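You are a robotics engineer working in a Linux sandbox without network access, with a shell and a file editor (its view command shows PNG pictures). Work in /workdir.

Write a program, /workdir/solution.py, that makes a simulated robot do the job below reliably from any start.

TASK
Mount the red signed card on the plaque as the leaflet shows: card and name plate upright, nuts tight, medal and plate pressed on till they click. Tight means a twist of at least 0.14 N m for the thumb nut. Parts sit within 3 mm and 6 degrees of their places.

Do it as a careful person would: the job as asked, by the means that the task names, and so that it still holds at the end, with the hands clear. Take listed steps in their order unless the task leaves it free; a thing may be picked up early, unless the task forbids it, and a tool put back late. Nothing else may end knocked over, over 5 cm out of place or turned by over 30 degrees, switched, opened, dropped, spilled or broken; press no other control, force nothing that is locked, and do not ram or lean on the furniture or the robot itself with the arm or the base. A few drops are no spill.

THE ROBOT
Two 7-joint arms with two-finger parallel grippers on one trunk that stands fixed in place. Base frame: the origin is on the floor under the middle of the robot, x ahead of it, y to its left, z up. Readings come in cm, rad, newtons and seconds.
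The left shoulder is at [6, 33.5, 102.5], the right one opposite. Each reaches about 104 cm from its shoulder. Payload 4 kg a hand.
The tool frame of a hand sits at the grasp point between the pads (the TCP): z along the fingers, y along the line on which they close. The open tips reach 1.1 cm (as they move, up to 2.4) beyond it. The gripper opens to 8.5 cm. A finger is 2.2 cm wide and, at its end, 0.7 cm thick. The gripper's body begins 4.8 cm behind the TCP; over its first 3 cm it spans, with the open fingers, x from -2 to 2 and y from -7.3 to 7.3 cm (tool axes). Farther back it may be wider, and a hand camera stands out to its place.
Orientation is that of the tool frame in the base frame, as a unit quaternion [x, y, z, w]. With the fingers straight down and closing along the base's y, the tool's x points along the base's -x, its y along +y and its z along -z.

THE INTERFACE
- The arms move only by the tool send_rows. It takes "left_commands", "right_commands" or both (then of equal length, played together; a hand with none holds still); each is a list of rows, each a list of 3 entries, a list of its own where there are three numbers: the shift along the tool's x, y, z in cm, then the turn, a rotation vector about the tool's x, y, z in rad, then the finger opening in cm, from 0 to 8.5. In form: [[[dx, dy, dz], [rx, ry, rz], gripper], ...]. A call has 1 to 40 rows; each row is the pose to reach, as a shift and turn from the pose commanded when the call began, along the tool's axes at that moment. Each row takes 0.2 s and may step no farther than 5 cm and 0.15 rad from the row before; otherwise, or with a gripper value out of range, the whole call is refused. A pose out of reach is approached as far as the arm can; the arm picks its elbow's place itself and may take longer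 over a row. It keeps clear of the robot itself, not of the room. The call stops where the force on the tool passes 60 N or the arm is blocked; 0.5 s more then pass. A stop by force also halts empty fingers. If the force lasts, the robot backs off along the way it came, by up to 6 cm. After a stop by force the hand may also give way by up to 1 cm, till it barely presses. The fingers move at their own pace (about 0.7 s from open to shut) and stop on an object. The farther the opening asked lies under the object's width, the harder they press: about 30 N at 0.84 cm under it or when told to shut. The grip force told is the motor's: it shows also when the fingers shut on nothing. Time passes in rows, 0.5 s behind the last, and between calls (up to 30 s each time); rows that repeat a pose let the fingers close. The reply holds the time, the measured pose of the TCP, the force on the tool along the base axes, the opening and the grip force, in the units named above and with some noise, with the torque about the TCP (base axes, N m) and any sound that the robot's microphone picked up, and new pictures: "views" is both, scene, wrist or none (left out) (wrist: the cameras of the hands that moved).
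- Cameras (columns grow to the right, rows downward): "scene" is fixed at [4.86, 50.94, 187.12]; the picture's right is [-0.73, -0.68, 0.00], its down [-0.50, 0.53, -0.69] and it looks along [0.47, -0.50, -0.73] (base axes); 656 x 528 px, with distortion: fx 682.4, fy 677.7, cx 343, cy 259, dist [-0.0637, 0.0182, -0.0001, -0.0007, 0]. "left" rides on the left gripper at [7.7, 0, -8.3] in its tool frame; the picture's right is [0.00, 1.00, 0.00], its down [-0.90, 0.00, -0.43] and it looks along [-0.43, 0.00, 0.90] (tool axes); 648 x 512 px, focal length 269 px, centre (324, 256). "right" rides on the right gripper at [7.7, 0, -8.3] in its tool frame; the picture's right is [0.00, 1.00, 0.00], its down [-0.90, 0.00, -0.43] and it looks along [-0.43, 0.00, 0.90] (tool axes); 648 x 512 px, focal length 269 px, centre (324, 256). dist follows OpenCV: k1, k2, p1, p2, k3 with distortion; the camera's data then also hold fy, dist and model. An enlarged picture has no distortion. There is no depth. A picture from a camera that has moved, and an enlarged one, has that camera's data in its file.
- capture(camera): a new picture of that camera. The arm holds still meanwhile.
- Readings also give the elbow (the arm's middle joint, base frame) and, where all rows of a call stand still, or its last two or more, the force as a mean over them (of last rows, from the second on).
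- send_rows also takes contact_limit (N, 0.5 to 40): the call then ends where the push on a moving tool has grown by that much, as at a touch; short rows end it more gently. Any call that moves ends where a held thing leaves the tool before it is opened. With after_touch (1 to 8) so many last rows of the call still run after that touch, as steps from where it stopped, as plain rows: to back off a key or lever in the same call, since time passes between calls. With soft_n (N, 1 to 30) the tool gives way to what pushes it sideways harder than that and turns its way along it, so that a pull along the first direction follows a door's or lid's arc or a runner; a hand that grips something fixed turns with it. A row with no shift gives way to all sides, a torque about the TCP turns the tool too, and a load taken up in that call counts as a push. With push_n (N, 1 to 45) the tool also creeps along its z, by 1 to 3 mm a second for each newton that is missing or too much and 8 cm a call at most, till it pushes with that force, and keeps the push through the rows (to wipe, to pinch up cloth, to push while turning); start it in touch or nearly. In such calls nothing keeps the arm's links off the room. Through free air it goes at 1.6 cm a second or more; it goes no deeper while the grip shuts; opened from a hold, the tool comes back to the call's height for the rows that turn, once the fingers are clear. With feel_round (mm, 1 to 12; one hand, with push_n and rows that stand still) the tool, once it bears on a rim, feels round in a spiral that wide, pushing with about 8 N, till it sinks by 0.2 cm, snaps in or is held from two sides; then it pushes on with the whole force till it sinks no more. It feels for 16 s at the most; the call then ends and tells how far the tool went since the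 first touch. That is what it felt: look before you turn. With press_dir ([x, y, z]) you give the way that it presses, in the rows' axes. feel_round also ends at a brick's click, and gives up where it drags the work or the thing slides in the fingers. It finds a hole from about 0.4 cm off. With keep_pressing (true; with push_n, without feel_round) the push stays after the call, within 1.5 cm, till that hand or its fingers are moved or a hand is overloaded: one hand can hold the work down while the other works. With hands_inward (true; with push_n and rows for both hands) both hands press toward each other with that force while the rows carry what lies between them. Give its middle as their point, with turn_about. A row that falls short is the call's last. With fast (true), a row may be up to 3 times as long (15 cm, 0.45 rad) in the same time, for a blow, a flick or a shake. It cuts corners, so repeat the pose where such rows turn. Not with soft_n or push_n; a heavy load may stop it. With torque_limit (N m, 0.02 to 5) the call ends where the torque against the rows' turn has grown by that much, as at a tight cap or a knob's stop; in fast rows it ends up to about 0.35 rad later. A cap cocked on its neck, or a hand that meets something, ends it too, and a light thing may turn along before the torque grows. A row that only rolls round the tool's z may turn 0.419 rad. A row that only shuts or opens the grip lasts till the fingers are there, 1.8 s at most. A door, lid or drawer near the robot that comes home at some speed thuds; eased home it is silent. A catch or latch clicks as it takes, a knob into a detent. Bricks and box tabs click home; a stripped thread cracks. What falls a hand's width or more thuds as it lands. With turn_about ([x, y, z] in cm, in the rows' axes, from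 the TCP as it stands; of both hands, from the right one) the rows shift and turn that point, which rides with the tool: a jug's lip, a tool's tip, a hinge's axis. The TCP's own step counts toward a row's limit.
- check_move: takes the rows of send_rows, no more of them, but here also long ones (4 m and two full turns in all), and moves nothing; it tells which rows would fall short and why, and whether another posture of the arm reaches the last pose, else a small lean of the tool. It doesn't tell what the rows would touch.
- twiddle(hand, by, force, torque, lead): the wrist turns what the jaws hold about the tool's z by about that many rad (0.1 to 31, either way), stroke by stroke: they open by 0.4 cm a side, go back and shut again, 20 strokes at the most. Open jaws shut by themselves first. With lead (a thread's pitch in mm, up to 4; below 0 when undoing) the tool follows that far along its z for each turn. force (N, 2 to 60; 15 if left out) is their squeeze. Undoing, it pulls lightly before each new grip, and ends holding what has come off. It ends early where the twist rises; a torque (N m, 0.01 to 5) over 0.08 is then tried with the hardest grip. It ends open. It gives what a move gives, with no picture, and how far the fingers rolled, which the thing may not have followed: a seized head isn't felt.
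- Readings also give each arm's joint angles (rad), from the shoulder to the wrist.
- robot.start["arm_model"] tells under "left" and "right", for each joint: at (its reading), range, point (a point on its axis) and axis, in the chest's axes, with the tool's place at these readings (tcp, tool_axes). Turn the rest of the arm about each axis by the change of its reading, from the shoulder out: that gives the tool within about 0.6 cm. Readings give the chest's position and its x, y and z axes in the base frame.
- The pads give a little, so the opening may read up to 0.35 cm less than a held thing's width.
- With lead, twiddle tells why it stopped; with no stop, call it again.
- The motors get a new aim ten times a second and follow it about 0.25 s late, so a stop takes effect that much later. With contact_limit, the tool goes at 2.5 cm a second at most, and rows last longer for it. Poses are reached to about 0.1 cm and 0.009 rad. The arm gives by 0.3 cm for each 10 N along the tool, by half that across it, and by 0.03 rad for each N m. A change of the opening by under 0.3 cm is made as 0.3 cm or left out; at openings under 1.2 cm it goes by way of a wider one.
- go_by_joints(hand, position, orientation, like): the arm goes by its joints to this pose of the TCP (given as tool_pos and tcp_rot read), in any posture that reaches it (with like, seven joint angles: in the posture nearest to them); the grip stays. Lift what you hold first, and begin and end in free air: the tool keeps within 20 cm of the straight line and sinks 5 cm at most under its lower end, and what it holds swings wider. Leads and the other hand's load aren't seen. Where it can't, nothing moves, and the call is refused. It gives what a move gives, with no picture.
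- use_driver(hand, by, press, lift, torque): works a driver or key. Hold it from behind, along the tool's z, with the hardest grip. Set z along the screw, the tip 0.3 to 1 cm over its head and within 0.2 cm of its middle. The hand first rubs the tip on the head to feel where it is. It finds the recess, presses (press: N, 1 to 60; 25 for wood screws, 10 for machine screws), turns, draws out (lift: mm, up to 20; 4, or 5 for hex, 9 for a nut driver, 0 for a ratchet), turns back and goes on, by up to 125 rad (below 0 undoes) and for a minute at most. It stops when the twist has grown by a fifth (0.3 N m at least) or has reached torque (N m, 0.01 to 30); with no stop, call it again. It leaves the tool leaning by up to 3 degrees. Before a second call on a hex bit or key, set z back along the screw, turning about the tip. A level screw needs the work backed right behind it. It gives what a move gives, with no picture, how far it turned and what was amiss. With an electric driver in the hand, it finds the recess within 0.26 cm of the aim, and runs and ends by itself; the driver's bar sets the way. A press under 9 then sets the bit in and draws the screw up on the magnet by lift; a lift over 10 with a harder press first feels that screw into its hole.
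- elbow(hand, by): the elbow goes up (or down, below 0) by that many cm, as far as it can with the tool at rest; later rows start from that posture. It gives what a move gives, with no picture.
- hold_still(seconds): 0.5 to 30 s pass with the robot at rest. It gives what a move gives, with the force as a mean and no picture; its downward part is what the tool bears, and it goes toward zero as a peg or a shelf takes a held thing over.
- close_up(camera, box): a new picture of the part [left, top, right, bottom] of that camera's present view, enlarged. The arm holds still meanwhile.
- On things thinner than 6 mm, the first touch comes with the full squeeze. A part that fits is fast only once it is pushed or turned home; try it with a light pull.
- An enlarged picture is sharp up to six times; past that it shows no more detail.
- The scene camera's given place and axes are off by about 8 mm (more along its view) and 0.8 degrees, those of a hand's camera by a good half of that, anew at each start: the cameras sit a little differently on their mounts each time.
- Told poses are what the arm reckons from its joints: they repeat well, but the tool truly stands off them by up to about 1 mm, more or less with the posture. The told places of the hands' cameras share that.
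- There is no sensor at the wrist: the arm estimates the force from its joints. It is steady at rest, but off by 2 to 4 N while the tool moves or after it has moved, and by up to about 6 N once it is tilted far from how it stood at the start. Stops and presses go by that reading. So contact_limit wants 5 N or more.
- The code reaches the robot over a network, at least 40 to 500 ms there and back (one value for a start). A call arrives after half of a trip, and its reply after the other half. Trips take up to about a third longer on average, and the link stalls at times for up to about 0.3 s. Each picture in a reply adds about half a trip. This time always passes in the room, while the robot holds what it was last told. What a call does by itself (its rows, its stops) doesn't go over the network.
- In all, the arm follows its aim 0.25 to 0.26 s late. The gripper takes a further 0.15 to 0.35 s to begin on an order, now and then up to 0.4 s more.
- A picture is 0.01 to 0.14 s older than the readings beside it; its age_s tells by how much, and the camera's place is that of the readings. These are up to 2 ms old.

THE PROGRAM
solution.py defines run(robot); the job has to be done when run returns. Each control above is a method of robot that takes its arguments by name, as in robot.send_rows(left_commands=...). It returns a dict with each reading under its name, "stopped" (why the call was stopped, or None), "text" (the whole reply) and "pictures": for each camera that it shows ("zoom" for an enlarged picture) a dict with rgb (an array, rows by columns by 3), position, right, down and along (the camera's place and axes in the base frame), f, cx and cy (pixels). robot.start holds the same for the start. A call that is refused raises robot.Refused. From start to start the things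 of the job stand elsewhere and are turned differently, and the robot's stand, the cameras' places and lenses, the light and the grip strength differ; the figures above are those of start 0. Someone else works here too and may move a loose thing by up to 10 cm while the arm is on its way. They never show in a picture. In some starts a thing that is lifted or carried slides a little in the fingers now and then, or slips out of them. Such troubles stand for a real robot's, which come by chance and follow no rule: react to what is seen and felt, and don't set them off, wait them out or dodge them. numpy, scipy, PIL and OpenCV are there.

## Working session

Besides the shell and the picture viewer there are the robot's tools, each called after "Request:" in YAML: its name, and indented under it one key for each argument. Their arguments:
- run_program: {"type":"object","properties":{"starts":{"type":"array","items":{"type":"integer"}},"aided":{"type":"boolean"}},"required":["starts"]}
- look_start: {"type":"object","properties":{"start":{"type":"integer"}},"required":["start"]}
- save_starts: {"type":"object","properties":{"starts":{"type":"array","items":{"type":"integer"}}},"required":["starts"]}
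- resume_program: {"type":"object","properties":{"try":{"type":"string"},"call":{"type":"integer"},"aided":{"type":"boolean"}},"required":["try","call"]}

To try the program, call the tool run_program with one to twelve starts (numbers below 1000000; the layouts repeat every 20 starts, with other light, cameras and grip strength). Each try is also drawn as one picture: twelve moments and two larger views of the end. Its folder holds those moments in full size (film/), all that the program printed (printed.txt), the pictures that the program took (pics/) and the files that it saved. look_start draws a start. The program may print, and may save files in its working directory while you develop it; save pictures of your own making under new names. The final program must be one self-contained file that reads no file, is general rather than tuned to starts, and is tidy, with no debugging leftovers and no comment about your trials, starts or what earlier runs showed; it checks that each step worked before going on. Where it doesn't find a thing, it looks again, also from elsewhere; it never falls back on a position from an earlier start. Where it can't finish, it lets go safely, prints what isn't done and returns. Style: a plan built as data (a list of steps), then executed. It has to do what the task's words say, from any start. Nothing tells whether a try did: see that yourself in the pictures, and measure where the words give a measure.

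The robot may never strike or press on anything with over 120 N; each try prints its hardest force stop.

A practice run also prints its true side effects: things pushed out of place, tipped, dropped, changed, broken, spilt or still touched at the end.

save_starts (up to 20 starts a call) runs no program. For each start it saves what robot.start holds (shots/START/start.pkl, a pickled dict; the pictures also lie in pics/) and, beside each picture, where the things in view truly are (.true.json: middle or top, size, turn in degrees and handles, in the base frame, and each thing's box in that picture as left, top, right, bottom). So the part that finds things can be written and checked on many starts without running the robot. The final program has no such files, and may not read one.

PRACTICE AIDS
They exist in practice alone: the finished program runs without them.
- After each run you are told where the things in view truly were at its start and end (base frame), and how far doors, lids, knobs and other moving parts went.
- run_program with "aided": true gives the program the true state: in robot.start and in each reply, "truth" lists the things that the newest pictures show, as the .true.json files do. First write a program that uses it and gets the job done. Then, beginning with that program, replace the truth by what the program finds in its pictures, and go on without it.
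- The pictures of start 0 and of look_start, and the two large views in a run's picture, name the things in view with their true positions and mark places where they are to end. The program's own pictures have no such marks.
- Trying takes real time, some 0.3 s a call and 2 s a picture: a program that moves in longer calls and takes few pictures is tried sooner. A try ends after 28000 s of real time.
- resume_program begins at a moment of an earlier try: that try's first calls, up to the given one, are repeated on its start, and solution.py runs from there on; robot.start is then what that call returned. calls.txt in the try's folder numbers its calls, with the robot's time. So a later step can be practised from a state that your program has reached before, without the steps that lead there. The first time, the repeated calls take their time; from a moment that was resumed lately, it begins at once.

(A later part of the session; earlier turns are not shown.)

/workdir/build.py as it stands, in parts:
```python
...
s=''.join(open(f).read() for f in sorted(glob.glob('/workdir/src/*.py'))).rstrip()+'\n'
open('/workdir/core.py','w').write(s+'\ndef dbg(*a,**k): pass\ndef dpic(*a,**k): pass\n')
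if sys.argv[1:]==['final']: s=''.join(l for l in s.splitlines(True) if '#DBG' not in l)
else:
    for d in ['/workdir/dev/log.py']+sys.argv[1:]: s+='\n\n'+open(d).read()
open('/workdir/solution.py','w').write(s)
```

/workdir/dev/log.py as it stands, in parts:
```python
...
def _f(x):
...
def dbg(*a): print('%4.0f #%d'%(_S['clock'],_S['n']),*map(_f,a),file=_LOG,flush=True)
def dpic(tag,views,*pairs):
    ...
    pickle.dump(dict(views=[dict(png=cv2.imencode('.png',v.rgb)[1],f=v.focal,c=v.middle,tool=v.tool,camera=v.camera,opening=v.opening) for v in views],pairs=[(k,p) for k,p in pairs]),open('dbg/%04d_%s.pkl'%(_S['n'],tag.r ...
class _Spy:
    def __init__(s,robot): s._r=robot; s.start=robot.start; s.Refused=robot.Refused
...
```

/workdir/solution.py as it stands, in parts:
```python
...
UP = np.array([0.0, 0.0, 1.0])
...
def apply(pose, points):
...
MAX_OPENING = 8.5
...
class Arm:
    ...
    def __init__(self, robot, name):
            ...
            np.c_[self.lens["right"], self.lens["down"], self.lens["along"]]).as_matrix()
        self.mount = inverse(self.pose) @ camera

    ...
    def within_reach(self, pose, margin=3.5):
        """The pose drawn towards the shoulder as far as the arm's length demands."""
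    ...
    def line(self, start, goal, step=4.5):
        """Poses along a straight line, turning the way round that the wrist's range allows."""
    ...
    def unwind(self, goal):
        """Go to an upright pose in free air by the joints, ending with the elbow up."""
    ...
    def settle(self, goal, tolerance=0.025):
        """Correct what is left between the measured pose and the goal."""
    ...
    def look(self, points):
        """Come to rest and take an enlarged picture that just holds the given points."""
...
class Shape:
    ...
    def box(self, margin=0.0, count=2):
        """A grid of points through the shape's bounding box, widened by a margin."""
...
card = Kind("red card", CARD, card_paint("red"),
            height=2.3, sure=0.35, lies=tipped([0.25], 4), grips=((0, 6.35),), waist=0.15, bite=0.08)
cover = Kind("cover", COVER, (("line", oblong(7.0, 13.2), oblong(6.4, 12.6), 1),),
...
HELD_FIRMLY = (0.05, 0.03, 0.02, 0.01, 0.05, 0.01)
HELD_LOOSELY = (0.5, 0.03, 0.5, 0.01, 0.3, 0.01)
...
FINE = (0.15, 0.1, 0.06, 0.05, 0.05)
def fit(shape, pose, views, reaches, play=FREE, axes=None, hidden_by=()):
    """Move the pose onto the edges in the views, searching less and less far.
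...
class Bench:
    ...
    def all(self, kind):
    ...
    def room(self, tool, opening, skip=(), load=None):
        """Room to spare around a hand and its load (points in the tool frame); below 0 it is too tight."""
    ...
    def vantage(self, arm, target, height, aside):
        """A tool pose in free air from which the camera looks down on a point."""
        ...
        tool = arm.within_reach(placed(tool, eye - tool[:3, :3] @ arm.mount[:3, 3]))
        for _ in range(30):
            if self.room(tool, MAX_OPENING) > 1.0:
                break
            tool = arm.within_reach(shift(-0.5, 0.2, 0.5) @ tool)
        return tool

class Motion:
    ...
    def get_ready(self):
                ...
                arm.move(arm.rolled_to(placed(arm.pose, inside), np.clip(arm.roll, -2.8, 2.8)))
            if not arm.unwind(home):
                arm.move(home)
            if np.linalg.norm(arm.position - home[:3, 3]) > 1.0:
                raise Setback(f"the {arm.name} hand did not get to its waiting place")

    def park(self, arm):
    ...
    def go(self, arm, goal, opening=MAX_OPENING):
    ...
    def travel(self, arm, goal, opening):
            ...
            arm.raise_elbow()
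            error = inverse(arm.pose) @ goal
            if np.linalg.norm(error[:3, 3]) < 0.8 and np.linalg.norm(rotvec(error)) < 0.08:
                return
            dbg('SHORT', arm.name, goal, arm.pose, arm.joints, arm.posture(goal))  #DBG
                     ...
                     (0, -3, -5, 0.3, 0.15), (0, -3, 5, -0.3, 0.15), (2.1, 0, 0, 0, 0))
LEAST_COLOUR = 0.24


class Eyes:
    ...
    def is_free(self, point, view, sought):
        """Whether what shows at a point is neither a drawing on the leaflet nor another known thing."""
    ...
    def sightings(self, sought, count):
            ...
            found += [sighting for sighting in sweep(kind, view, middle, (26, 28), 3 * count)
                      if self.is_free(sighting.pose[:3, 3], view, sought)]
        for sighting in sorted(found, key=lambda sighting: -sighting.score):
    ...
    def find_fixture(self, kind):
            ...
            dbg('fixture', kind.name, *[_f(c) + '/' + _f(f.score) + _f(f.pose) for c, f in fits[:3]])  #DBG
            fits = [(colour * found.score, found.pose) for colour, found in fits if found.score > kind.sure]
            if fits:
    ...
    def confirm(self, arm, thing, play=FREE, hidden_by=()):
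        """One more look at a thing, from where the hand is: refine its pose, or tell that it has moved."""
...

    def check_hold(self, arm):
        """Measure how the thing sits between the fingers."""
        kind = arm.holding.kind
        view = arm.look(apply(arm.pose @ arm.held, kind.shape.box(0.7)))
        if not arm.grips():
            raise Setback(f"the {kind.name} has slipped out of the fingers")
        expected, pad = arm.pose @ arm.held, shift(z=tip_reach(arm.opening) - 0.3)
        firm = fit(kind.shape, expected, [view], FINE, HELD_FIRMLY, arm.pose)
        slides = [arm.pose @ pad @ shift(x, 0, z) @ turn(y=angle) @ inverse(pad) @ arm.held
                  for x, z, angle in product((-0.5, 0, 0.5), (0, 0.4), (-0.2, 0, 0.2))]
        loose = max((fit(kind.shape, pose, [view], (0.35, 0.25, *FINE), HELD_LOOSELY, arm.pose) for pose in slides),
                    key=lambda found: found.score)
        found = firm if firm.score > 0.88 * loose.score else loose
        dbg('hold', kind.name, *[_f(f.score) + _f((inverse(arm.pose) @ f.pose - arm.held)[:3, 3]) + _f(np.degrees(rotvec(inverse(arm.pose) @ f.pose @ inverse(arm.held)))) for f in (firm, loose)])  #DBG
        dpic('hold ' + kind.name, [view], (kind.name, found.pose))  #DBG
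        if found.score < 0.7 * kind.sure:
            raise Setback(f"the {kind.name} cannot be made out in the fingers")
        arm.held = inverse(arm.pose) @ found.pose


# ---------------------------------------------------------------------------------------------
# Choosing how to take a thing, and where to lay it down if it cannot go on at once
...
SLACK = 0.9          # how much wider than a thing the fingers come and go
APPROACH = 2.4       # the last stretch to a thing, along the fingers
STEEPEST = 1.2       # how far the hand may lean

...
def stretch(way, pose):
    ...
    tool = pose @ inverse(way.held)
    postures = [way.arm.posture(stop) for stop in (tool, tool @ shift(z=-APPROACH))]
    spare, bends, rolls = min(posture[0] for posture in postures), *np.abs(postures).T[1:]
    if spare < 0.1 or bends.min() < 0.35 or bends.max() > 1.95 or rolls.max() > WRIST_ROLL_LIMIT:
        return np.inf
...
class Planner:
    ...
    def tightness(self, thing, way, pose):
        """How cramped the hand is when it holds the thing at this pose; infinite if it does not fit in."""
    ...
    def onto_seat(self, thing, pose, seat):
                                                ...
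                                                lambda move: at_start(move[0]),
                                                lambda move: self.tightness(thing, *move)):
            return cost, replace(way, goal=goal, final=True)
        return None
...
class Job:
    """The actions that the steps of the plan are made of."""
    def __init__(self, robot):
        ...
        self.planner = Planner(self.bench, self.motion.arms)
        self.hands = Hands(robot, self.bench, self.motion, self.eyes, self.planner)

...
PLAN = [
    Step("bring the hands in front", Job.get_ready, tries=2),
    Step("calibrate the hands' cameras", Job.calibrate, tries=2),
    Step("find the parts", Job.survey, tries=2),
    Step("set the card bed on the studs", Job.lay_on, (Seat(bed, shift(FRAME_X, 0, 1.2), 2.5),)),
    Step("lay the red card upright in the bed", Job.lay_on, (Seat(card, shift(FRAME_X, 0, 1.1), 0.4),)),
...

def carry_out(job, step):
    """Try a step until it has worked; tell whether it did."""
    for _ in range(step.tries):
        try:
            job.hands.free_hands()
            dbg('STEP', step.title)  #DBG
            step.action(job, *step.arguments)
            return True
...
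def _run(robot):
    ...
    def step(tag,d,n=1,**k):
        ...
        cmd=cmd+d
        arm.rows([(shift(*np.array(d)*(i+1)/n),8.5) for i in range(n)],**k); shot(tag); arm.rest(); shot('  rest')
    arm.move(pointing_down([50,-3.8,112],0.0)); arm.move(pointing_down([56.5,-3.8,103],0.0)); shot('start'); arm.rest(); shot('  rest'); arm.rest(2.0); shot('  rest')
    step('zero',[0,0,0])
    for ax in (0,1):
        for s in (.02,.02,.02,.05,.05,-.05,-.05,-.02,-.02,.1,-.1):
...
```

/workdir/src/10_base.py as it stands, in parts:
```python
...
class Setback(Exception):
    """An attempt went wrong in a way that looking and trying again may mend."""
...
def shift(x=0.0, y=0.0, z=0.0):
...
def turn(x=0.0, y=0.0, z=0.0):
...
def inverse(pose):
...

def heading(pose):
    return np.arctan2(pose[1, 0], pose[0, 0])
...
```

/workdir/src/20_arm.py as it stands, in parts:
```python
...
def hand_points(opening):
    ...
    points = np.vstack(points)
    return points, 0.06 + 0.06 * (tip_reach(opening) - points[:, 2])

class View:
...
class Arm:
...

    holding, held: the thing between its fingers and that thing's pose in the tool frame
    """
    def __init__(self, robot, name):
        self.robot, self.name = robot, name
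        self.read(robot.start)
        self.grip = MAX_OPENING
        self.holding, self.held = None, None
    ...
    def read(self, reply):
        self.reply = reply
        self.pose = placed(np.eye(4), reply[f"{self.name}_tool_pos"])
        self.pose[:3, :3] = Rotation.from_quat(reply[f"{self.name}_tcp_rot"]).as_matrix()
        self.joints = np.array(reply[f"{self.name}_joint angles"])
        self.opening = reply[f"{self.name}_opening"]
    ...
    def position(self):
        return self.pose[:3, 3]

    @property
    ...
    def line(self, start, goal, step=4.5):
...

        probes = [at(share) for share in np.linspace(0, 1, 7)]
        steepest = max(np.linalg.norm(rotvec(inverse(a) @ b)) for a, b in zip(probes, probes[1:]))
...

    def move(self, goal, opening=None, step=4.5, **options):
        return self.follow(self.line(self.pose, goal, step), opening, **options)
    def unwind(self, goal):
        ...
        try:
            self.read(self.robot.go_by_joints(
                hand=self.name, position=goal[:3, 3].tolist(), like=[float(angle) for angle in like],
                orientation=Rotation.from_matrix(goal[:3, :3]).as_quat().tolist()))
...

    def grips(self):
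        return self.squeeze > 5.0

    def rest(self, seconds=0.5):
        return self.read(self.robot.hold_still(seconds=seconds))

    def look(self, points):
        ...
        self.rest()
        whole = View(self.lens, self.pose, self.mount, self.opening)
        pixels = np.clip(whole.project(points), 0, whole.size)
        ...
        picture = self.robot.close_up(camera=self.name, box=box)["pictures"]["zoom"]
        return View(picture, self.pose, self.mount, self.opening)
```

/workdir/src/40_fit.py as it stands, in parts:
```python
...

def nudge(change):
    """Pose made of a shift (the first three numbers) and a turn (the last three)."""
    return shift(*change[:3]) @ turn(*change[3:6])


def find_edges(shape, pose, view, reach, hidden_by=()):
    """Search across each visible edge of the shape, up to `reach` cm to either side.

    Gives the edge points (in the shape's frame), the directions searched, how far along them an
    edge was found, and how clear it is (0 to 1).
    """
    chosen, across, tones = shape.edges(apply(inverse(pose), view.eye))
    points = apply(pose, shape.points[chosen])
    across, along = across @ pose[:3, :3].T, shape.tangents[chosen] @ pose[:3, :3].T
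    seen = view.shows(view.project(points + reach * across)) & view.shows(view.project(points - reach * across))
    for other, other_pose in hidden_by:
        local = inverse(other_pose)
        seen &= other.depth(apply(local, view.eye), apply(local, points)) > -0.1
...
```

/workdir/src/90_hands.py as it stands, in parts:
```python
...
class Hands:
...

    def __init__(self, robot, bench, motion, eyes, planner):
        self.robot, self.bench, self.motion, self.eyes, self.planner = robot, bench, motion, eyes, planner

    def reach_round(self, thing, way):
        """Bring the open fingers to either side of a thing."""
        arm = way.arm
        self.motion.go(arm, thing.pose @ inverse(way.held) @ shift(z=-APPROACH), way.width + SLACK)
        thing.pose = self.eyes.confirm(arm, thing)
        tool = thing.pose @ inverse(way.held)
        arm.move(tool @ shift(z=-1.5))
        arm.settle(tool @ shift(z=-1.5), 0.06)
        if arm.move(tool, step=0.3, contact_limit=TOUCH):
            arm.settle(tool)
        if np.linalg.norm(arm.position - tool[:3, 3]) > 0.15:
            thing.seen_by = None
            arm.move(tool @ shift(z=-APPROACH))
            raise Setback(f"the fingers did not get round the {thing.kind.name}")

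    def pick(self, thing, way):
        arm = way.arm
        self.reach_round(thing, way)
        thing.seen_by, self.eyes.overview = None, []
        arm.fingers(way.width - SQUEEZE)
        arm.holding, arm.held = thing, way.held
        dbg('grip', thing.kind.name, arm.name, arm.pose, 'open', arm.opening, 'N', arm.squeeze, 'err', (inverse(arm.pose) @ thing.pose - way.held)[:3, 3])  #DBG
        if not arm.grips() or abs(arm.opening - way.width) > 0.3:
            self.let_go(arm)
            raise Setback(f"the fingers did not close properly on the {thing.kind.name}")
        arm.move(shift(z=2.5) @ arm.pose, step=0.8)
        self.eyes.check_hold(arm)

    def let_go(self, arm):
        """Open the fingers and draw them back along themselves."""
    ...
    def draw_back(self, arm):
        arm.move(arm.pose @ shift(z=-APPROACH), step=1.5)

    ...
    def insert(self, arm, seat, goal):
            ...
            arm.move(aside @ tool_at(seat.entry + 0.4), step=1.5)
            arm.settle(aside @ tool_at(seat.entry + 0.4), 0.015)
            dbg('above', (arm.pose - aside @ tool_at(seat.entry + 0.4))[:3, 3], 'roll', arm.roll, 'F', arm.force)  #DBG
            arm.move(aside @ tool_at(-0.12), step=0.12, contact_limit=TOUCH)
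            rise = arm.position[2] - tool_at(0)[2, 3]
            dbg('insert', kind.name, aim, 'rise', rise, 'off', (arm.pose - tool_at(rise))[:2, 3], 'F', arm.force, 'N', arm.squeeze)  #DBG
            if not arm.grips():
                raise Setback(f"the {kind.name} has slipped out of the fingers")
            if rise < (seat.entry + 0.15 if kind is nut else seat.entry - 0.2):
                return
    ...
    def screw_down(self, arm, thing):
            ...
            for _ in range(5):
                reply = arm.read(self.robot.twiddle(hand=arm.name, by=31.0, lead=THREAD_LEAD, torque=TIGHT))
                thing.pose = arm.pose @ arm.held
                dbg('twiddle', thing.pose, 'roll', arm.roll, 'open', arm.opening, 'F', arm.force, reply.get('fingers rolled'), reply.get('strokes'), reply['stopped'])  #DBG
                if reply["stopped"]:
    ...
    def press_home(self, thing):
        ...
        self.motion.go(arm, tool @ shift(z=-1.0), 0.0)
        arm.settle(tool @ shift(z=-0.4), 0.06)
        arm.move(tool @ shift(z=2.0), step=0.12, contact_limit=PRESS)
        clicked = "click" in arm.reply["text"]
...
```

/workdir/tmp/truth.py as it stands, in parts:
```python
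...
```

```bash
cd /workdir
python3 - <<'EOF'
import re
def sub(f,a,b,n=1):
    s=open(f).read(); assert s.count(a)>=1,(f,a); open(f,'w').write(s.replace(a,b) if n==0 else s.replace(a,b,n))
f='src/10_base.py'
sub(f,'''def heading(pose):''','''def nudge(change):
    """Pose made of a shift (the first three numbers) and a turn (the last three)."""
    return shift(*change[:3]) @ turn(*change[3:6])


def between(start, end, share):
    step = inverse(start) @ end
    return start @ nudge(share * np.r_[step[:3, 3], rotvec(step)])


def apart(one, other):
    """The distance and the angle between two poses."""
    step = inverse(one) @ other
    return np.linalg.norm(step[:3, 3]), np.linalg.norm(rotvec(step))


def heading(pose):''')
sub('src/40_fit.py','''def nudge(change):
    """Pose made of a shift (the first three numbers) and a turn (the last three)."""
    return shift(*change[:3]) @ turn(*change[3:6])


''','')
f='src/20_arm.py'
sub(f,"return points, 0.06 + 0.06 * (tip_reach(opening) - points[:, 2])","return points, np.minimum(0.06 + 0.06 * (tip_reach(opening) - points[:, 2]), 1.0)")
sub(f,'''    holding, held: the thing between''','''    measured: the tool's pose as last read; every move lands a little off at random
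    pose: the pose last commanded, kept true by the readings at rest; `doubt` is its variance
        in units of one reading's
    holding, held: the thing between''')
sub(f,'''        self.read(robot.start)
        self.grip''','''        self.pose, self.doubt, self.moved = np.eye(4), 1.0, False
        self.read(robot.start)
        self.grip''')
sub(f,'''        self.pose = placed(np.eye(4), reply[f"{self.name}_tool_pos"])
        self.pose[:3, :3] = Rotation.from_quat(reply[f"{self.name}_tcp_rot"]).as_matrix()
''','''        self.measured = shift(*reply[f"{self.name}_tool_pos"])
        self.measured[:3, :3] = Rotation.from_quat(reply[f"{self.name}_tcp_rot"]).as_matrix()
        distance, angle = apart(self.pose, self.measured)
        if reply.get("stopped") or distance > 0.3 or angle > 0.02:
            self.pose, self.doubt = self.measured, 4.0
''')
sub(f,"        return self.pose[:3, 3]\n","        return self.measured[:3, 3]\n")
s=open(f).read()
a=s.index("        probes = [at(share)"); b=s.index("    def move(self")
s=s[:a]+'''        count = int(np.ceil(max(np.linalg.norm(span) / step, np.hypot(np.linalg.norm(lean), last - first) / 0.12, 1)))
        return [at(index / count) for index in range(1, count + 1)]

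    def call(self, control, **arguments):
        try:
            return self.read(getattr(self.robot, control)(**arguments))
        except self.robot.Refused as refusal:
            raise Setback(f"the {self.name} arm refused: {refusal}") from refusal

    def send(self, path, opening, **options):
        """Send base-frame poses as the rows of one call; tell whether they ran without a stop."""
        rows = [[step[:3, 3].tolist(), rotvec(step).tolist(), float(opening)] for step in inverse(self.pose) @ path]
        self.moved |= not np.allclose(self.pose, path[-1])
        self.pose, self.grip = path[-1], opening
        return not self.call("send_rows", **{f"{self.name}_commands": rows}, **options)["stopped"]

    def follow(self, path, opening=None, **options):
        """Go through base-frame poses; tell whether the last one was reached without a stop."""
        opening, rows = self.grip if opening is None else opening, []
        for start, end in zip([self.pose, *path], path):
            count = int(np.ceil(max(*np.divide(apart(start, end), (4.6, 0.135)), 1)))
            rows += [between(start, end, index / count) for index in range(1, count + 1)]
        for index in range(0, len(rows), 20):
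            if index and apart(self.pose, rows[index - 1]) > (0.35,):
                return True
            if not self.send(rows[index:index + 20], opening, **options):
                return False
        return True

'''+s[b:]
a=s.index("        try:\n            self.read(self.robot.go_by_joints("); b=s.index("    def grips(self)")
s=s[:a]+'''        self.moved = True
        self.call("go_by_joints", hand=self.name, position=goal[:3, 3].tolist(), like=np.array(like).tolist(),
                  orientation=Rotation.from_matrix(goal[:3, :3]).as_quat().tolist())

    def raise_elbow(self):
        sag = self.shoulder[2] + self.links(self.pose)[0][2] - self.elbow[2]
        if sag > 4.0:
            self.call("elbow", hand=self.name, by=float(sag))

    def fingers(self, opening):
        self.send([self.pose], opening)

'''+s[b:]
s=s.replace('''    def rest(self, seconds=0.5):
        return self.read(self.robot.hold_still(seconds=seconds))
''','''    def rest(self):
        """Let the arm come to rest in free air, and weigh its reading into the commanded pose."""
        self.call("hold_still", seconds=0.5)
        if self.moved:
            gain = (self.doubt + 0.15) / (self.doubt + 1.15)
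            self.pose, self.doubt, self.moved = between(self.pose, self.measured, gain), gain, False
''')
s=s.replace("whole = View(self.lens, self.pose, self.mount, self.opening)","whole = View(self.lens, self.measured, self.mount, self.opening)")
s=s.replace("return View(picture, self.pose, self.mount, self.opening)","return View(picture, self.measured, self.mount, self.opening)")
open(f,'w').write(s)
EOF
grep -n "def follow" -A16 src/20_arm.py
```

```text
206:    def follow(self, path, opening=None, **options):
207-        """Go through base-frame poses; tell whether the last one was reached without a stop."""
208-        opening, rows = self.grip if opening is None else opening, []
209-        for start, end in zip([self.pose, *path], path):
210-            count = int(np.ceil(max(*np.divide(apart(start, end), (4.6, 0.135)), 1)))
211-            rows += [between(start, end, index / count) for index in range(1, count + 1)]
212-        for index in range(0, len(rows), 20):
213-            if index and apart(self.pose, rows[index - 1]) > (0.35,):
214-                return True
215-            if not self.send(rows[index:index + 20], opening, **options):
216-                return False
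217-        return True
218-
219-    def move(self, goal, opening=None, step=4.5, **options):
220-        return self.follow(self.line(self.pose, goal, step), opening, **options)
221-
222-    def unwind(self, goal):
```

```bash
cd /workdir && cat > tmp/ed.py <<'EOF'
def sub(f,a,b,n=1):
    f=f if '/' in f else __import__('glob').glob('/workdir/src/%s*'%f)[0]
    s=open(f).read(); assert s.count(a)>=1,(f,a); assert n==0 or s.count(a)==1,('many',f,a); open(f,'w').write(s.replace(a,b))
def cut(f,a,b,new):
    """replace from the start of a up to (not including) b"""
    f=f if '/' in f else __import__('glob').glob('/workdir/src/%s*'%f)[0]
    s=open(f).read(); assert s.count(a)==1,(s.count(a),f,a); i=s.index(a); j=s.index(b,i+1) if b else len(s); open(f,'w').write(s[:i]+new+s[j:])
EOF
cd tmp && python3 - <<'EOF'
from ed import *
cut('20','    def call(self','    def move(self','''    def call(self, control, goal=None, **arguments):
        """Use one of the robot's controls, which commands the tool to `goal` if that is known."""
        try:
            reply = getattr(self.robot, control)(**arguments)
        except self.robot.Refused as refusal:
            raise Setback(f"the {self.name} arm refused: {refusal}") from refusal
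        if goal is not None:
            self.pose, self.moved = goal, True
        return self.read(reply)

    def send(self, path, opening, **options):
        """Send base-frame poses as the rows of one call; tell whether they ran without a stop."""
        rows = [[step[:3, 3].tolist(), rotvec(step).tolist(), float(opening)] for step in inverse(self.pose) @ path]
        self.grip = opening
        return not self.call("send_rows", path[-1], **{f"{self.name}_commands": rows}, **options)["stopped"]

    def follow(self, path, opening=None, **options):
        """Go through base-frame poses in steps that a row can take; tell whether that ran without a stop."""
        for _ in range(12):
            rows = []
            for start, end in zip([self.pose, *path], path):
                count = int(np.ceil(max(*np.divide(apart(start, end), (4.6, 0.135)), 1)))
                rows += [between(start, end, index / count) for index in range(1, count + 1)]
            if not self.send(rows[:20], self.grip if opening is None else opening, **options):
                break
            if not (path := rows[20:]):
                return True
        return False

''')
sub('20','''        self.moved = True
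        self.call("go_by_joints", hand=self.name, position''','''        self.call("go_by_joints", goal, hand=self.name, position''')
sub('20','''        self.mount = inverse(self.pose) @ camera''','''        self.mount = inverse(self.measured) @ camera''')

sub('60','''            if not arm.unwind(home):
                arm.move(home)
''','''            try:
                arm.unwind(home)
            except Setback:
                arm.move(home)
''')
sub('60','''            error = inverse(arm.pose) @ goal
            if np.linalg.norm(error[:3, 3]) < 0.8 and np.linalg.norm(rotvec(error)) < 0.08:
''','''            if np.all(np.less(apart(arm.measured, goal), (0.6, 0.05))):
''')
sub('60','''        for _ in range(30):
            if self.room(tool, MAX_OPENING) > 1.0:
                break
            tool = arm.within_reach(shift(-0.5, 0.2, 0.5) @ tool)''','''        for _ in range(20):
            if self.room(tool, MAX_OPENING) > 1.0:
                break
            tool = arm.within_reach(shift(-0.4, 0.2, 0.5) @ tool)''')

sub('70','''                      if self.is_free(sighting.pose[:3, 3], view, sought)]''','''                      if sighting.pose[0, 3] > NEAREST and self.is_free(sighting.pose[:3, 3], view, sought)]''')
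sub('70','LEAST_COLOUR = 0.24\n','LEAST_COLOUR = 0.24\nNEAREST = 29.0       # the table begins no nearer to the robot than this\n')
sub('70','(colour * found.score, found.pose)','(colour * found.score ** 2, found.pose)')
cut('70','    def check_hold','\n\n\n' if False else None,'''    def check_hold(self, arm):
        """Measure how the thing sits between the fingers."""
        kind = arm.holding.kind
        view = arm.look(apply(arm.pose @ arm.held, kind.shape.box(0.7)))
        if not arm.grips():
            raise Setback(f"the {kind.name} has slipped out of the fingers")
        tool, pad = view.tool, shift(z=tip_reach(arm.opening) - 0.3)
        firm = fit(kind.shape, tool @ arm.held, [view], FINE, HELD_FIRMLY, tool)
        slides = [tool @ pad @ shift(x, 0, z) @ turn(y=angle) @ inverse(pad) @ arm.held
                  for x, z, angle in product((-0.5, 0, 0.5), (0, 0.4), (-0.2, 0, 0.2))]
        loose = max((fit(kind.shape, pose, [view], (0.35, 0.25, *FINE), HELD_LOOSELY, tool) for pose in slides),
                    key=lambda found: found.score)
        found = firm if firm.score > 0.88 * loose.score else loose
        dbg('hold', kind.name, *[_f(f.score) + _f((inverse(tool) @ f.pose - arm.held)[:3, 3]) + _f(np.degrees(rotvec(inverse(tool) @ f.pose @ inverse(arm.held)))) for f in (firm, loose)])  #DBG
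        dpic('hold ' + kind.name, [view], (kind.name, found.pose))  #DBG
        if found.score < 0.7 * kind.sure:
            raise Setback(f"the {kind.name} cannot be made out in the fingers")
        arm.held = inverse(tool) @ found.pose


''')
sub('35','grips=((0, 6.35),), waist=0.15, bite=0.08)','grips=((0, 6.35),), waist=0.15, bite=0.25)')
sub('80','STEEPEST = 1.2 ','DROP = 0.16          # from how high over its seat a part may be let go\nSTEEPEST = 1.2 ')
sub('80','''                                                lambda move: self.tightness(thing, *move)):
            return cost''','''                                                lambda move: self.tightness(thing, move[0], shift(z=DROP) @ move[1])):
            return cost''')
sub('80','''(tool, tool @ shift(z=-APPROACH))]''','''(tool, tool @ shift(z=-1.0))]''')
sub('80','bends.max() > 1.95','bends.max() > 2.0')

cut('90','    def reach_round','    def let_go','''    def reach_round(self, thing, way):
        """Bring the open fingers to either side of a thing."""
        arm = way.arm
        above = arm.within_reach(thing.pose @ inverse(way.held) @ shift(z=-APPROACH), 0.2)
        self.motion.go(arm, above, way.width + SLACK)
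        thing.pose = self.eyes.confirm(arm, thing)
        tool = thing.pose @ inverse(way.held)
        arm.move(tool @ shift(z=-1.5))
        arm.move(tool, step=0.25, contact_limit=TOUCH)
        if apart(arm.measured, tool)[0] > 0.2:
            thing.seen_by = None
            arm.move(above)
            raise Setback(f"the fingers did not get round the {thing.kind.name}")

    def pick(self, thing, way):
        arm = way.arm
        self.reach_round(thing, way)
        thing.seen_by, self.eyes.overview = None, []
        arm.fingers(way.width - SQUEEZE)
        arm.holding, arm.held = thing, way.held
        dbg('grip', thing.kind.name, arm.name, arm.measured, 'open', arm.opening, 'N', arm.squeeze, 'err', (inverse(arm.measured) @ thing.pose - way.held)[:3, 3])  #DBG
        if not arm.grips() or abs(arm.opening - way.width) > 0.3:
            self.let_go(arm)
            raise Setback(f"the fingers did not close properly on the {thing.kind.name}")
        arm.move(arm.within_reach(shift(z=2.5) @ arm.pose, 0.2), step=0.8)
        self.eyes.check_hold(arm)

''')
sub('90','''        arm.move(arm.pose @ shift(z=-APPROACH), step=1.5)''','''        arm.move(arm.within_reach(arm.pose @ shift(z=-APPROACH), 0.1), step=1.5)''')
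sub('90','''            arm.settle(aside @ tool_at(seat.entry + 0.4), 0.015)
            dbg('above', (arm.pose - aside @ tool_at(seat.entry + 0.4))[:3, 3], 'roll', arm.roll, 'F', arm.force)  #DBG
            arm.move(aside @ tool_at(-0.12), step=0.12, contact_limit=TOUCH)
''','''            arm.rest()
            dbg('above', (arm.measured - aside @ tool_at(seat.entry + 0.4))[:3, 3], 'roll', arm.roll, 'F', arm.force)  #DBG
            arm.follow(arm.line(aside @ tool_at(seat.entry + 0.4), aside @ tool_at(-0.12), 0.12), contact_limit=TOUCH)
''')
sub('90',"(arm.pose - tool_at(rise))[:2, 3]","(arm.measured - tool_at(rise))[:2, 3]")
sub('90','seat.entry - 0.2)','seat.entry - min(0.25, seat.entry / 3))')
sub('90','''reply = arm.read(self.robot.twiddle(hand=arm.name, by=31.0, lead=THREAD_LEAD, torque=TIGHT))
                thing.pose = arm.pose @ arm.held''','''reply = arm.call("twiddle", hand=arm.name, by=31.0, lead=THREAD_LEAD, torque=TIGHT)
                thing.pose = arm.measured @ arm.held''')
sub('90',"reply.get('fingers rolled'), reply.get('strokes'), reply['stopped'])","[(k, v) for k, v in reply.items() if not k.startswith(('left', 'right', 'chest', 'text', 'pic', 'truth'))])")
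sub('90','''        arm.settle(tool @ shift(z=-0.4), 0.06)
''','')
sub('90','''    def __init__(self, robot, bench, motion, eyes, planner):
        self.robot, self.bench, self.motion, self.eyes, self.planner = robot, bench, motion, eyes, planner''','''    def __init__(self, bench, motion, eyes, planner):
        self.bench, self.motion, self.eyes, self.planner = bench, motion, eyes, planner''')
sub('95','Hands(robot, self.bench','Hands(self.bench')
sub('95','''            dbg('STEP', step.title)  #DBG
''','')
sub('95','''def carry_out(job, step):
    """Try a step until it has worked; tell whether it did."""
''','''def carry_out(job, step):
    """Try a step until it has worked; tell whether it did."""
    checkpoint(job, step)  #DBG
''')
sub('/workdir/build.py',r"def dpic(*a,**k): pass\n",r"def dpic(*a,**k): pass\ndef checkpoint(*a): pass\n")
sub('/workdir/dev/log.py','class _Spy:','''def _shared(robot): return {'robot':robot,**{k:v for k,v in globals().items() if isinstance(v,(Kind,Shape)) or (isinstance(v,type) and v.__module__==Job.__module__)}}
def checkpoint(job,step):
    index=[s is step for s in PLAN].index(True); dbg('STEP',index,step.title)
    ids={id(v):k for k,v in _shared(job.motion.arms[0].robot).items()}
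    class P(pickle.Pickler):
        def persistent_id(s,o): return ids.get(id(o))
    smooth=[]
    with open('state_%d_%d.pkl'%(index,_S['n']),'wb') as f: P(f).dump(job)
def _resume(robot,path):
    index,_S['n']=map(int,path[:-4].split('_')[-2:]); names=_shared(robot)
    class U(pickle.Unpickler):
        def persistent_load(s,k): return names[k]
    return U(open(path,'rb')).load(),index
class _Spy:''')
open('/workdir/resume.sh','w').write('''#!/bin/bash
# resume.sh runs/X step [last step]: builds a solution.py that goes on from that step
f=$(ls /workdir/$1/state_$2_*.pkl)
cat > /workdir/dev/_resume.py <<E
def _run(robot):
    job,index=_resume(robot,'$f')
    for step in PLAN[index:${3:-98}+1]:
        if not carry_out(job,step): dbg('GAVE UP'); return
E
/workdir/build.py /workdir/dev/_resume.py $4; echo $f
''')
EOF
cd .. && chmod +x resume.sh && sed -i '/    smooth=\[\]/d' dev/log.py && ./build.py && python3 -c "import solution" && rm -f log.txt && grep -n "arm.pose\|\.pose" src/90_hands.py | wc -l; cat tmp/t_plan.py
```

```text
23
"""offline: planner on the true layouts"""
from viz import *
from truth import start
from types import SimpleNamespace as NS
for s in [int(a) for a in sys.argv[1:]] or range(20):
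    T=truths(40+s); g=lambda n:sorted([t for t in T if t['name']==n],key=lambda t:t['centre'][1])
    st=start(s); job=Job(NS(start=st)); B=job.bench; B.table=93.
    def add(k,t,dz):
        p=shift(*t['centre'])@turn(z=np.radians(t['yaw']))@turn(x=np.radians(t['tilt']))@shift(z=dz); B.things.append(Thing(k,p))
    add(plaque,g('walnut plaque')[0],-.1)
    lf=g('card plaque leaflet'); c=lf[0]['centre'] if lf else [B.plaque.pose[0,3]+23,5]
    B.things.append(Thing(leaflet,shift(c[0]-9.65,c[1],93)@turn(z=-np.pi/2)@turn(x=1.1)))
    R=g('parts rest')
    if len(R)<2: print(s,'rests',len(R)); R=[dict(centre=[g('signed card')[0]['centre'][0]-4,g('signed card')[0]['centre'][1]+5.2,94],yaw=-90,tilt=0),dict(centre=[g('card bed')[0]['centre'][0]-2.4,g('card bed')[0]['centre'][1]+5.2,94],yaw=-90,tilt=0)]
    add(card_rest,R[0],-.2); add(frame_rest,R[1],-.2)
    add(card,g('signed card')[0],.2); add(other_card,g('signed card')[1],.2)
    for n in('card bed','acrylic cover','thumb nut','football medal','name plate'):
        for t in g(n): add(KN[n][0],t,KN[n][1])
    B.keep_off_walls(job.motion.arms[1].shoulder); out=[]; t0=time.time()
    for step in PLAN[3:-1]:
        seat=step.arguments[0]; th=job.part_for(seat); o=th.kind.name.split()[-1]+':'
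        for _ in range(4):
            try: w=job.planner.next_transfer(th,job.place_of(seat))
            except Setback:
                o+='FAIL'; P=job.planner; pk=P.picks(th,th.pose); print('fail',th.middle,len(pk),[(w.arm.name[0],round(np.degrees(lean(w.held)))) for c,w in pk][:30])
                for w,r in islice(P.lay_downs(th,pk,th.pose[2,2]<-.5),12): print('  ',w.arm.name,r[:3,3],r[:3,2],len(P.picks(th,r)),sorted({(v.arm.name[0],round(np.degrees(lean(v.held)))) for c,v in P.picks(th,r)})[:3])
                break
            a,b=(np.degrees(lean(p@inverse(w.held))) for p in(th.pose,w.goal))
            o+=w.arm.name[0].upper()+('(%.0f,%.0f)'%(a,b) if max(a,b)>1 else '')
            if w.final: break
            th.pose=w.goal if abs(w.goal[2,2])<.3 else placed(swing(w.goal[:3,2],UP)@w.goal,[*w.goal[:2,3],93.8-th.kind.shape.low[2]])
            o+='>'
        th.seat=seat.pose; B.move_plaque(B.plaque.pose); out.append(o)
    print(s,*out,'%.0fs'%(time.time()-t0),flush=True)
```

```bash
cd /workdir/tmp && timeout 500 python3 t_plan.py 0 15 10 3 2 | cut -c1-200
```

```text
0 bed:L card:R cover:L nut:L nut:R nut:R(15,0) nut:L medal:R(9,0) plate:R 5s
15 rests 1
15 bed:L card:R cover:L nut:L nut:R(17,0) nut:L nut:L medal:R(11,0) plate:R 5s
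10 bed:L card:R cover:L nut:L nut:L nut:L nut:R(38,38)>L medal:R plate:R(8,8) 5s
3 bed:R(8,8) card:R cover:R(23,23) nut:R nut:L>R nut:L>L(15,61)>R nut:L(53,38)>R(45,31)>R medal:R plate:R 26s
2 bed:L card:R cover:L nut:L nut:R nut:L(38,38)>R nut:L(38,38)>L medal:R(26,0) plate:R 6s
```

Request:
run_program:
  starts: [64,65]

```text
start 64: the program ran to its end; ended at 292 s after 173 calls; force stops 0; side effects: none; picture: runs/015_start64/film.png
truly, at the start (base frame, cm): walnut plaque middle [43.8, 5.6, 95.3], turned -86.0 degrees; card bed middle [46.5, 24.8, 95.6], turned -90.0 degrees; signed card middle [47.9, -21.1, 95.1], turned -91.0 degrees; acrylic cover middle [46.5, 35.2, 95.3], turned -90.0 degrees; thumb nut middle [46.9, 41.9, 93.7], turned -8.0 degrees; thumb nut middle [35.8, 18.3, 93.7], turned -81.0 degrees; thumb nut middle [33.1, 25.2, 93.7], turned 167.0 degrees; thumb nut middle [33.1, 41.3, 93.7], turned 83.0 degrees; football medal middle [38.1, -29.1, 93.7], turned 2.0 degrees; name plate middle [38.3, -16.1, 94.5], turned -21.0 degrees; signed card middle [48.0, -10.7, 95.1], turned -91.0 degrees; parts rest middle [44.0, -15.8, 94.0], turned -91.0 degrees; parts rest middle [44.1, 30.0, 94.0], turned -90.0 degrees; card plaque leaflet middle [66.2, 12.2, 106.3], turned -89.0 degrees; third cabinet shallow drawer middle [46.3, 9.3, 81.3], slid to 0.0 (shut 0.0, open 32.0); light tent plug middle [76.8, -25.0, 106.0], turned -90.0 degrees
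truly, at the end (base frame, cm): walnut plaque middle [43.8, 5.6, 95.3], turned -86.0 degrees; card bed middle [46.2, 19.3, 94.6], turned -90.0 degrees; signed card middle [47.9, -21.1, 95.1], turned -91.0 degrees; acrylic cover middle [46.5, 35.2, 95.3], turned -90.0 degrees; thumb nut middle [46.9, 41.9, 93.7], turned -8.0 degrees; thumb nut middle [35.8, 18.3, 93.7], turned -81.0 degrees; thumb nut middle [33.1, 25.2, 93.7], turned 167.0 degrees; thumb nut middle [33.1, 41.3, 93.7], turned 83.0 degrees; football medal middle [38.1, -29.1, 93.7], turned 2.0 degrees; name plate middle [38.3, -16.1, 94.5], turned -21.0 degrees; parts rest middle [44.1, 30.0, 94.0], turned -90.0 degrees; card plaque leaflet middle [66.2, 12.2, 106.3], turned -89.0 degrees; third cabinet shallow drawer middle [46.3, 9.3, 81.3], slid to 0.0 (shut 0.0, open 32.0); signed card middle [48.0, -10.7, 95.1], turned -91.0 degrees; parts rest middle [44.0, -15.8, 94.0], turned -91.0 degrees; third cabinet tool drawer middle [46.1, 9.3, 72.9], slid to 0.0 (shut 0.0, open 32.0)
truly, parts that move: third cabinet shallow drawer slides from 0 (shut) to 320 (open) mm: 0 at the start, 0 to 0 on the way, 0 at the end; third cabinet tool drawer slides from 0 (shut) to 320 (open) mm: 0 at the start, 0 to 0 on the way, 0 at the end; second cabinet shallow drawer slides from 0 (shut) to 320 (open) mm: 0 at the start, 0 to 0 on the way, 0 at the end; second cabinet tool drawer slides from 0 (shut) to 320 (open) mm: 0 at the start, 0 to 0 on the way, 0 at the end
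set the card bed on the studs: the left hand was stopped on its way
set the card bed on the studs: there is no way to take the card bed as it lies
set the card bed on the studs: there is no way to take the card bed as it lies
set the card bed on the studs: there is no way to take the card bed as it lies
set the card bed on the studs: there is no way to take the card bed as it lies
set the card bed on the studs: there is no way to take the card bed as it lies
Not done: set the card bed on the studs; lay the red card upright in the bed; set the cover on the studs; screw thumb nut 1 down tight; screw thumb nut 2 down tight; screw thumb nut 3 down tight; screw thumb nut 4 down tight; press the medal on; press the name plate on, upright; take the hands away

start 65: the program ran to its end; ended at 375 s after 192 calls; force stops 0; side effects: none; picture: runs/015_start65/film.png
truly, at the start (base frame, cm): walnut plaque middle [44.8, 7.1, 95.3], turned -89.0 degrees; card bed middle [46.5, 24.8, 95.6], turned -90.0 degrees; signed card middle [47.1, -22.6, 95.1], turned -87.0 degrees; acrylic cover middle [46.5, 35.2, 95.3], turned -90.0 degrees; thumb nut middle [35.8, 38.7, 94.5], turned 74.0 degrees; thumb nut middle [46.1, 41.7, 93.7], turned -109.0 degrees; thumb nut middle [33.7, 26.6, 93.8], turned -28.0 degrees; thumb nut middle [36.6, 22.5, 94.5], turned -90.0 degrees; football medal middle [57.1, -22.2, 93.7], turned 173.0 degrees; name plate middle [33.7, -20.0, 94.5], turned -166.0 degrees; signed card middle [46.5, -12.2, 95.1], turned -87.0 degrees; parts rest middle [42.8, -17.6, 94.0], turned -87.0 degrees; parts rest middle [44.1, 30.0, 94.0], turned -90.0 degrees; card plaque leaflet middle [66.1, 9.8, 106.3], turned -89.0 degrees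; third cabinet shallow drawer middle [46.3, 9.3, 81.3], slid to 0.0 (shut 0.0, open 32.0); light tent plug middle [76.8, -25.0, 106.0], turned -90.0 degrees
truly, at the end (base frame, cm): walnut plaque middle [44.8, 7.1, 95.3], turned -89.0 degrees; card bed middle [44.9, 11.4, 98.2], turned -89.0 degrees; signed card middle [47.1, -22.6, 95.1], turned -87.0 degrees; acrylic cover middle [46.5, 35.2, 95.3], turned -90.0 degrees; thumb nut middle [35.8, 38.7, 94.5], turned 74.0 degrees; thumb nut middle [46.1, 41.7, 93.7], turned -109.0 degrees; thumb nut middle [33.7, 26.6, 93.8], turned -28.0 degrees; thumb nut middle [36.6, 22.5, 94.5], turned -90.0 degrees; football medal middle [57.1, -22.2, 93.7], turned 173.0 degrees; name plate middle [33.7, -20.0, 94.5], turned -166.0 degrees; parts rest middle [44.1, 30.0, 94.0], turned -90.0 degrees; card plaque leaflet middle [66.1, 9.8, 106.3], turned -89.0 degrees; third cabinet shallow drawer middle [46.3, 9.3, 81.3], slid to 0.0 (shut 0.0, open 32.0); signed card middle [46.5, -12.2, 95.1], turned -87.0 degrees; parts rest middle [42.8, -17.6, 94.0], turned -87.0 degrees; third cabinet tool drawer middle [46.1, 9.3, 72.9], slid to 0.0 (shut 0.0, open 32.0)
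truly, parts that move: third cabinet shallow drawer slides from 0 (shut) to 320 (open) mm: 0 at the start, 0 to 0 on the way, 0 at the end; third cabinet tool drawer slides from 0 (shut) to 320 (open) mm: 0 at the start, 0 to 0 on the way, 0 at the end; second cabinet shallow drawer slides from 0 (shut) to 320 (open) mm: 0 at the start, 0 to 0 on the way, 0 at the end; second cabinet tool drawer slides from 0 (shut) to 320 (open) mm: 0 at the start, 0 to 0 on the way, 0 at the end; third cabinet lowest drawer slides from 0 (shut) to 320 (open) mm: 0 at the start, 0 to 0 on the way, 0 at the end
set the card bed on the studs: the card bed has slipped out of the fingers
set the card bed on the studs: there is no way to take the card bed as it lies
set the card bed on the studs: there is no way to take the card bed as it lies
set the card bed on the studs: there is no way to take the card bed as it lies
set the card bed on the studs: there is no way to take the card bed as it lies
set the card bed on the studs: there is no way to take the card bed as it lies
Not done: set the card bed on the studs; lay the red card upright in the bed; set the cover on the studs; screw thumb nut 1 down tight; screw thumb nut 2 down tight; screw thumb nut 3 down tight; screw thumb nut 4 down tight; press the medal on; press the name plate on, upright; take the hands away
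```

```bash
cd /workdir && cat runs/015_start64/log.txt | grep -v sighting | cut -c1-250 | head -42; echo; cat runs/015_start65/log.txt | sed -n '/STEP 3/,$p' | cut -c1-250 | head -30
```

```text
   0 #0 STEP 0 bring the hands in front
  16 #2 STEP 1 calibrate the hands' cameras
  32 #15 table 0.62 [43.36 5.37 96.48|94.4° t0.0°] 0.57 [43.42 5.16 95.50|94.3° t0.1°]
  32 #15 fixture leaflet 0.45/0.87[56.47 11.55 93.30|-89.1° t63.0°] 0.30/0.55[56.62 2.31 93.30|-89.1° t63.0°] 0.26/0.32[65.61 -13.83 93.30|-24.4° t63.0°]
  69 #35 calibrate left cover [46.079 34.608 95.901] 0.60 [0.140 -0.629 0.543] [-0.389 -0.683 -0.115]
 108 #56 calibrate right red card [47.485 -21.696 95.601] 0.74 [-0.367 0.081 0.338] [0.551 -0.239 -0.003]
 108 #56 STEP 2 find the parts
 122 #63 inspect left plaque [43.419 5.156 94.801] -> [43.81 5.61 95.10|-85.9° t0.4°] fit 0.42 colour 0.55 above -0.48
 141 #76 fixture leaflet 0.43/0.85[56.75 12.01 92.90|-89.1° t63.0°] 0.35/0.51[56.95 3.44 92.90|-88.8° t63.0°] 0.25/0.33[66.22 -13.25 92.90|-23.9° t63.0°]
 141 #76 fixture rest of bed and cover 0.86/0.76[44.07 29.97 93.69|-90.2° t0.1°] 0.45/0.48[42.84 48.44 93.70|89.9° t0.0°] 0.38/0.45[33.66 -15.52 93.70|179.4° t0.0°]
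 141 #76 fixture rest of the cards 0.64/0.68[43.90 -15.83 93.70|-90.6° t0.0°] 0.22/0.55[43.73 30.27 93.70|0.5° t0.0°]
 153 #82 inspect right red card [47.965 -21.215 95.196] -> [47.84 -21.15 95.39|-90.7° t0.5°] fit 0.81 colour 0.77 above 2.15
 163 #88 inspect right blue card [47.781 -10.764 95.196] -> [47.98 -10.74 95.38|-90.6° t0.4°] fit 0.82 colour 0.79 above 2.16
 172 #94 inspect right medal [38.088 -28.883 94.796] -> [38.01 -29.14 94.62|2.2° t0.5°] fit 0.78 colour 0.65 above 0.22
 182 #100 inspect right name plate [38.286 -15.740 94.796] -> [38.19 -16.18 95.30|-21.5° t2.2°] fit 0.52 colour 0.66 above 0.88
 195 #107 inspect left cover [46.459 35.016 95.496] -> [46.54 35.18 95.59|89.8° t0.2°] fit 0.54 colour 0.55 above 2.06
 205 #113 inspect left card bed [46.459 24.433 96.096] -> [46.53 24.77 96.11|90.0° t0.4°] fit 0.40 colour 0.72 above 1.97
 216 #119 inspect left thumb nut [33.102 25.184 94.496] -> [33.12 25.17 94.41|1.6° t0.4°] fit 0.81 colour 0.67 above 0.11
 223 #125 inspect left thumb nut [35.727 18.359 94.496] -> [35.80 18.28 94.38|23.1° t0.3°] fit 0.75 colour 0.64 above 0.08
 234 #131 inspect left thumb nut [33.062 41.290 94.496] -> [33.14 41.26 94.37|7.4° t0.2°] fit 0.76 colour 0.65 above 0.07
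 242 #137 inspect left thumb nut [46.887 41.815 94.496] -> [46.94 41.92 94.38|7.2° t0.2°] fit 0.76 colour 0.65 above 0.08
 242 #137 STEP 3 set the card bed on the studs
 242 #137 plan card bed left final w 7.00 held [0.00 0.00 0.53|-90.0° t180.0°] pick [46.53 24.77 96.65|-0.0° t179.6°] place [43.53 9.60 96.84|4.1° t179.6°]
 247 #140 confirm card bed [0.002 0.003 -0.006] [-0.015 0.227 -0.006] joint 0.45 own 0.62
 252 #143 grip card bed left [46.57 24.80 96.62|0.2° t179.6°] open 6.99 N 19.10 err [-0.040 0.032 -0.021]
 254 #146 hold card bed 0.53[-0.044 -0.004 -0.019][-0.076 -0.209 0.183] 0.54[-0.044 -0.007 -0.034][-0.133 -0.145 0.171]
 257 #147    > send_rows stopped in row 5 (left hand): the held thing left the tool; the commanded pose is now the measured one
 257 #147 SETBACK the left hand was stopped on its way
 264 #153 inspect left card bed [44.129 12.672 95.896] -> [47.19 16.19 94.31|-2.2° t14.1°] fit 0.21 colour 0.21 above -1.56
 292 #173 inspect left card bed [46.006 19.625 96.096] -> [46.24 19.13 95.09|89.4° t18.5°] fit 0.52 colour 0.57 above -0.11
 292 #173 SETBACK there is no way to take the card bed as it lies
 292 #173 SETBACK there is no way to take the card bed as it lies
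 292 #173 SETBACK there is no way to take the card bed as it lies
 292 #173 SETBACK there is no way to take the card bed as it lies
 292 #173 SETBACK there is no way to take the card bed as it lies
 292 #173 END real 486.24 cpu 70.91

 290 #137 STEP 3 set the card bed on the studs
 290 #137 plan card bed left final w 7.00 held [0.00 0.00 0.53|-90.0° t180.0°] pick [46.40 24.79 96.69|-0.1° t179.7°] place [44.74 11.08 96.91|0.8° t179.7°]
 296 #140 confirm card bed [-0.005 -0.042 -0.043] [-0.147 -0.416 -0.009] joint 0.37 own 0.55
 302 #143 grip card bed left [46.35 24.73 96.70|-0.2° t179.3°] open 7.01 N 19.30 err [0.047 -0.010 0.051]
 305 #146 hold card bed 0.49[0.034 0.024 0.011][-0.481 -0.055 -0.189] 0.46[-0.057 0.020 0.060][-0.196 0.178 -0.018]
 311 #149 hold card bed 0.44[0.005 -0.001 0.005][-0.132 -0.185 0.048] 0.45[-0.094 -0.011 0.050][0.064 0.227 0.222]
 314 #151 confirm plaque [0.008 0.003 0.007] [0.000 -0.000 -0.076] joint 0.58 own 0.54
 317 #153 above [0.002 -0.023 -0.008] roll -0.76 F [0.500 2.400 0.100]
 320 #154    > send_rows stopped in row 10 (left hand): the force on the tool changed by as much as was asked; the commanded pose now lies on the row's line, as far along as the tool got
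 320 #154 insert card bed (0, 0) rise 2.34 off [0.004 -0.046] F [-0.800 3.600 1.400] N 19.50
 323 #157 hold card bed 0.45[-0.011 -0.002 0.005][-0.082 0.109 0.050] 0.45[-0.101 -0.010 0.045][0.077 0.419 0.157]
 326 #159 confirm plaque [0.004 0.002 0.021] [-0.000 -0.001 -0.015] joint 0.56 own 0.53
 329 #161 above [-0.005 -0.003 0.006] roll -0.76 F [0.000 -0.200 -1.300]
 332 #162    > send_rows stopped in row 9 (left hand): the force on the tool changed by as much as was asked; the commanded pose now lies on the row's line, as far along as the tool got
 332 #162 insert card bed (0.08, 0) rise 2.39 off [0.057 -0.005] F [-0.300 0.300 -0.300] N 18.60
 335 #165 hold card bed 0.43[-0.080 -0.005 0.006][0.035 0.228 0.057] 0.46[-0.089 -0.011 0.035][0.102 0.356 0.117]
 338 #167 confirm plaque [0.003 -0.000 0.006] [0.002 -0.002 -0.015] joint 0.54 own 0.50
 341 #169 above [-0.021 0.012 0.044] roll -0.76 F [0.100 1.100 -0.500]
 344 #170    > send_rows stopped in row 11 (left hand): the force on the tool changed by as much as was asked; the commanded pose now lies on the row's line, as far along as the tool got
 344 #170 insert card bed (-0.08, 0) rise 2.25 off [-0.139 -0.012] F [0.300 1.000 0.000] N 19.10
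 347 #173 hold card bed 0.43[-0.005 -0.003 0.007][0.028 0.062 0.027] 0.44[-0.008 -0.006 0.027][0.079 0.091 0.054]
 350 #175 confirm plaque [-0.011 -0.001 -0.037] [-0.003 0.000 0.061] joint 0.55 own 0.49
 354 #177 above [0.028 -0.044 0.005] roll -0.75 F [0.300 1.100 0.100]
 357 #178    > send_rows stopped in row 10 (left hand): the force on the tool changed by as much as was asked; the commanded pose now lies on the row's line, as far along as the tool got
 357 #178 insert card bed (0, 0.07) rise 2.39 off [0.060 -0.087] F [0.400 0.400 0.700] N 19.10
 360 #181 hold card bed 0.43[-0.006 -0.000 0.007][0.009 0.064 0.003] 0.44[-0.008 -0.003 0.022][0.041 0.072 0.023]
 363 #183 confirm plaque [0.008 0.003 0.065] [0.002 -0.001 -0.144] joint 0.49 own 0.51
 366 #185 above [-0.005 0.023 0.003] roll -0.74 F [1.200 0.500 2.000]
 367 #186    > send_rows stopped in row 1 (left hand): the held thing left the tool; the commanded pose is now the measured one
 367 #186 insert card bed (0, -0.07) rise 2.85 off [-0.035 0.123] F [0.500 1.600 2.300] N 0.40
```

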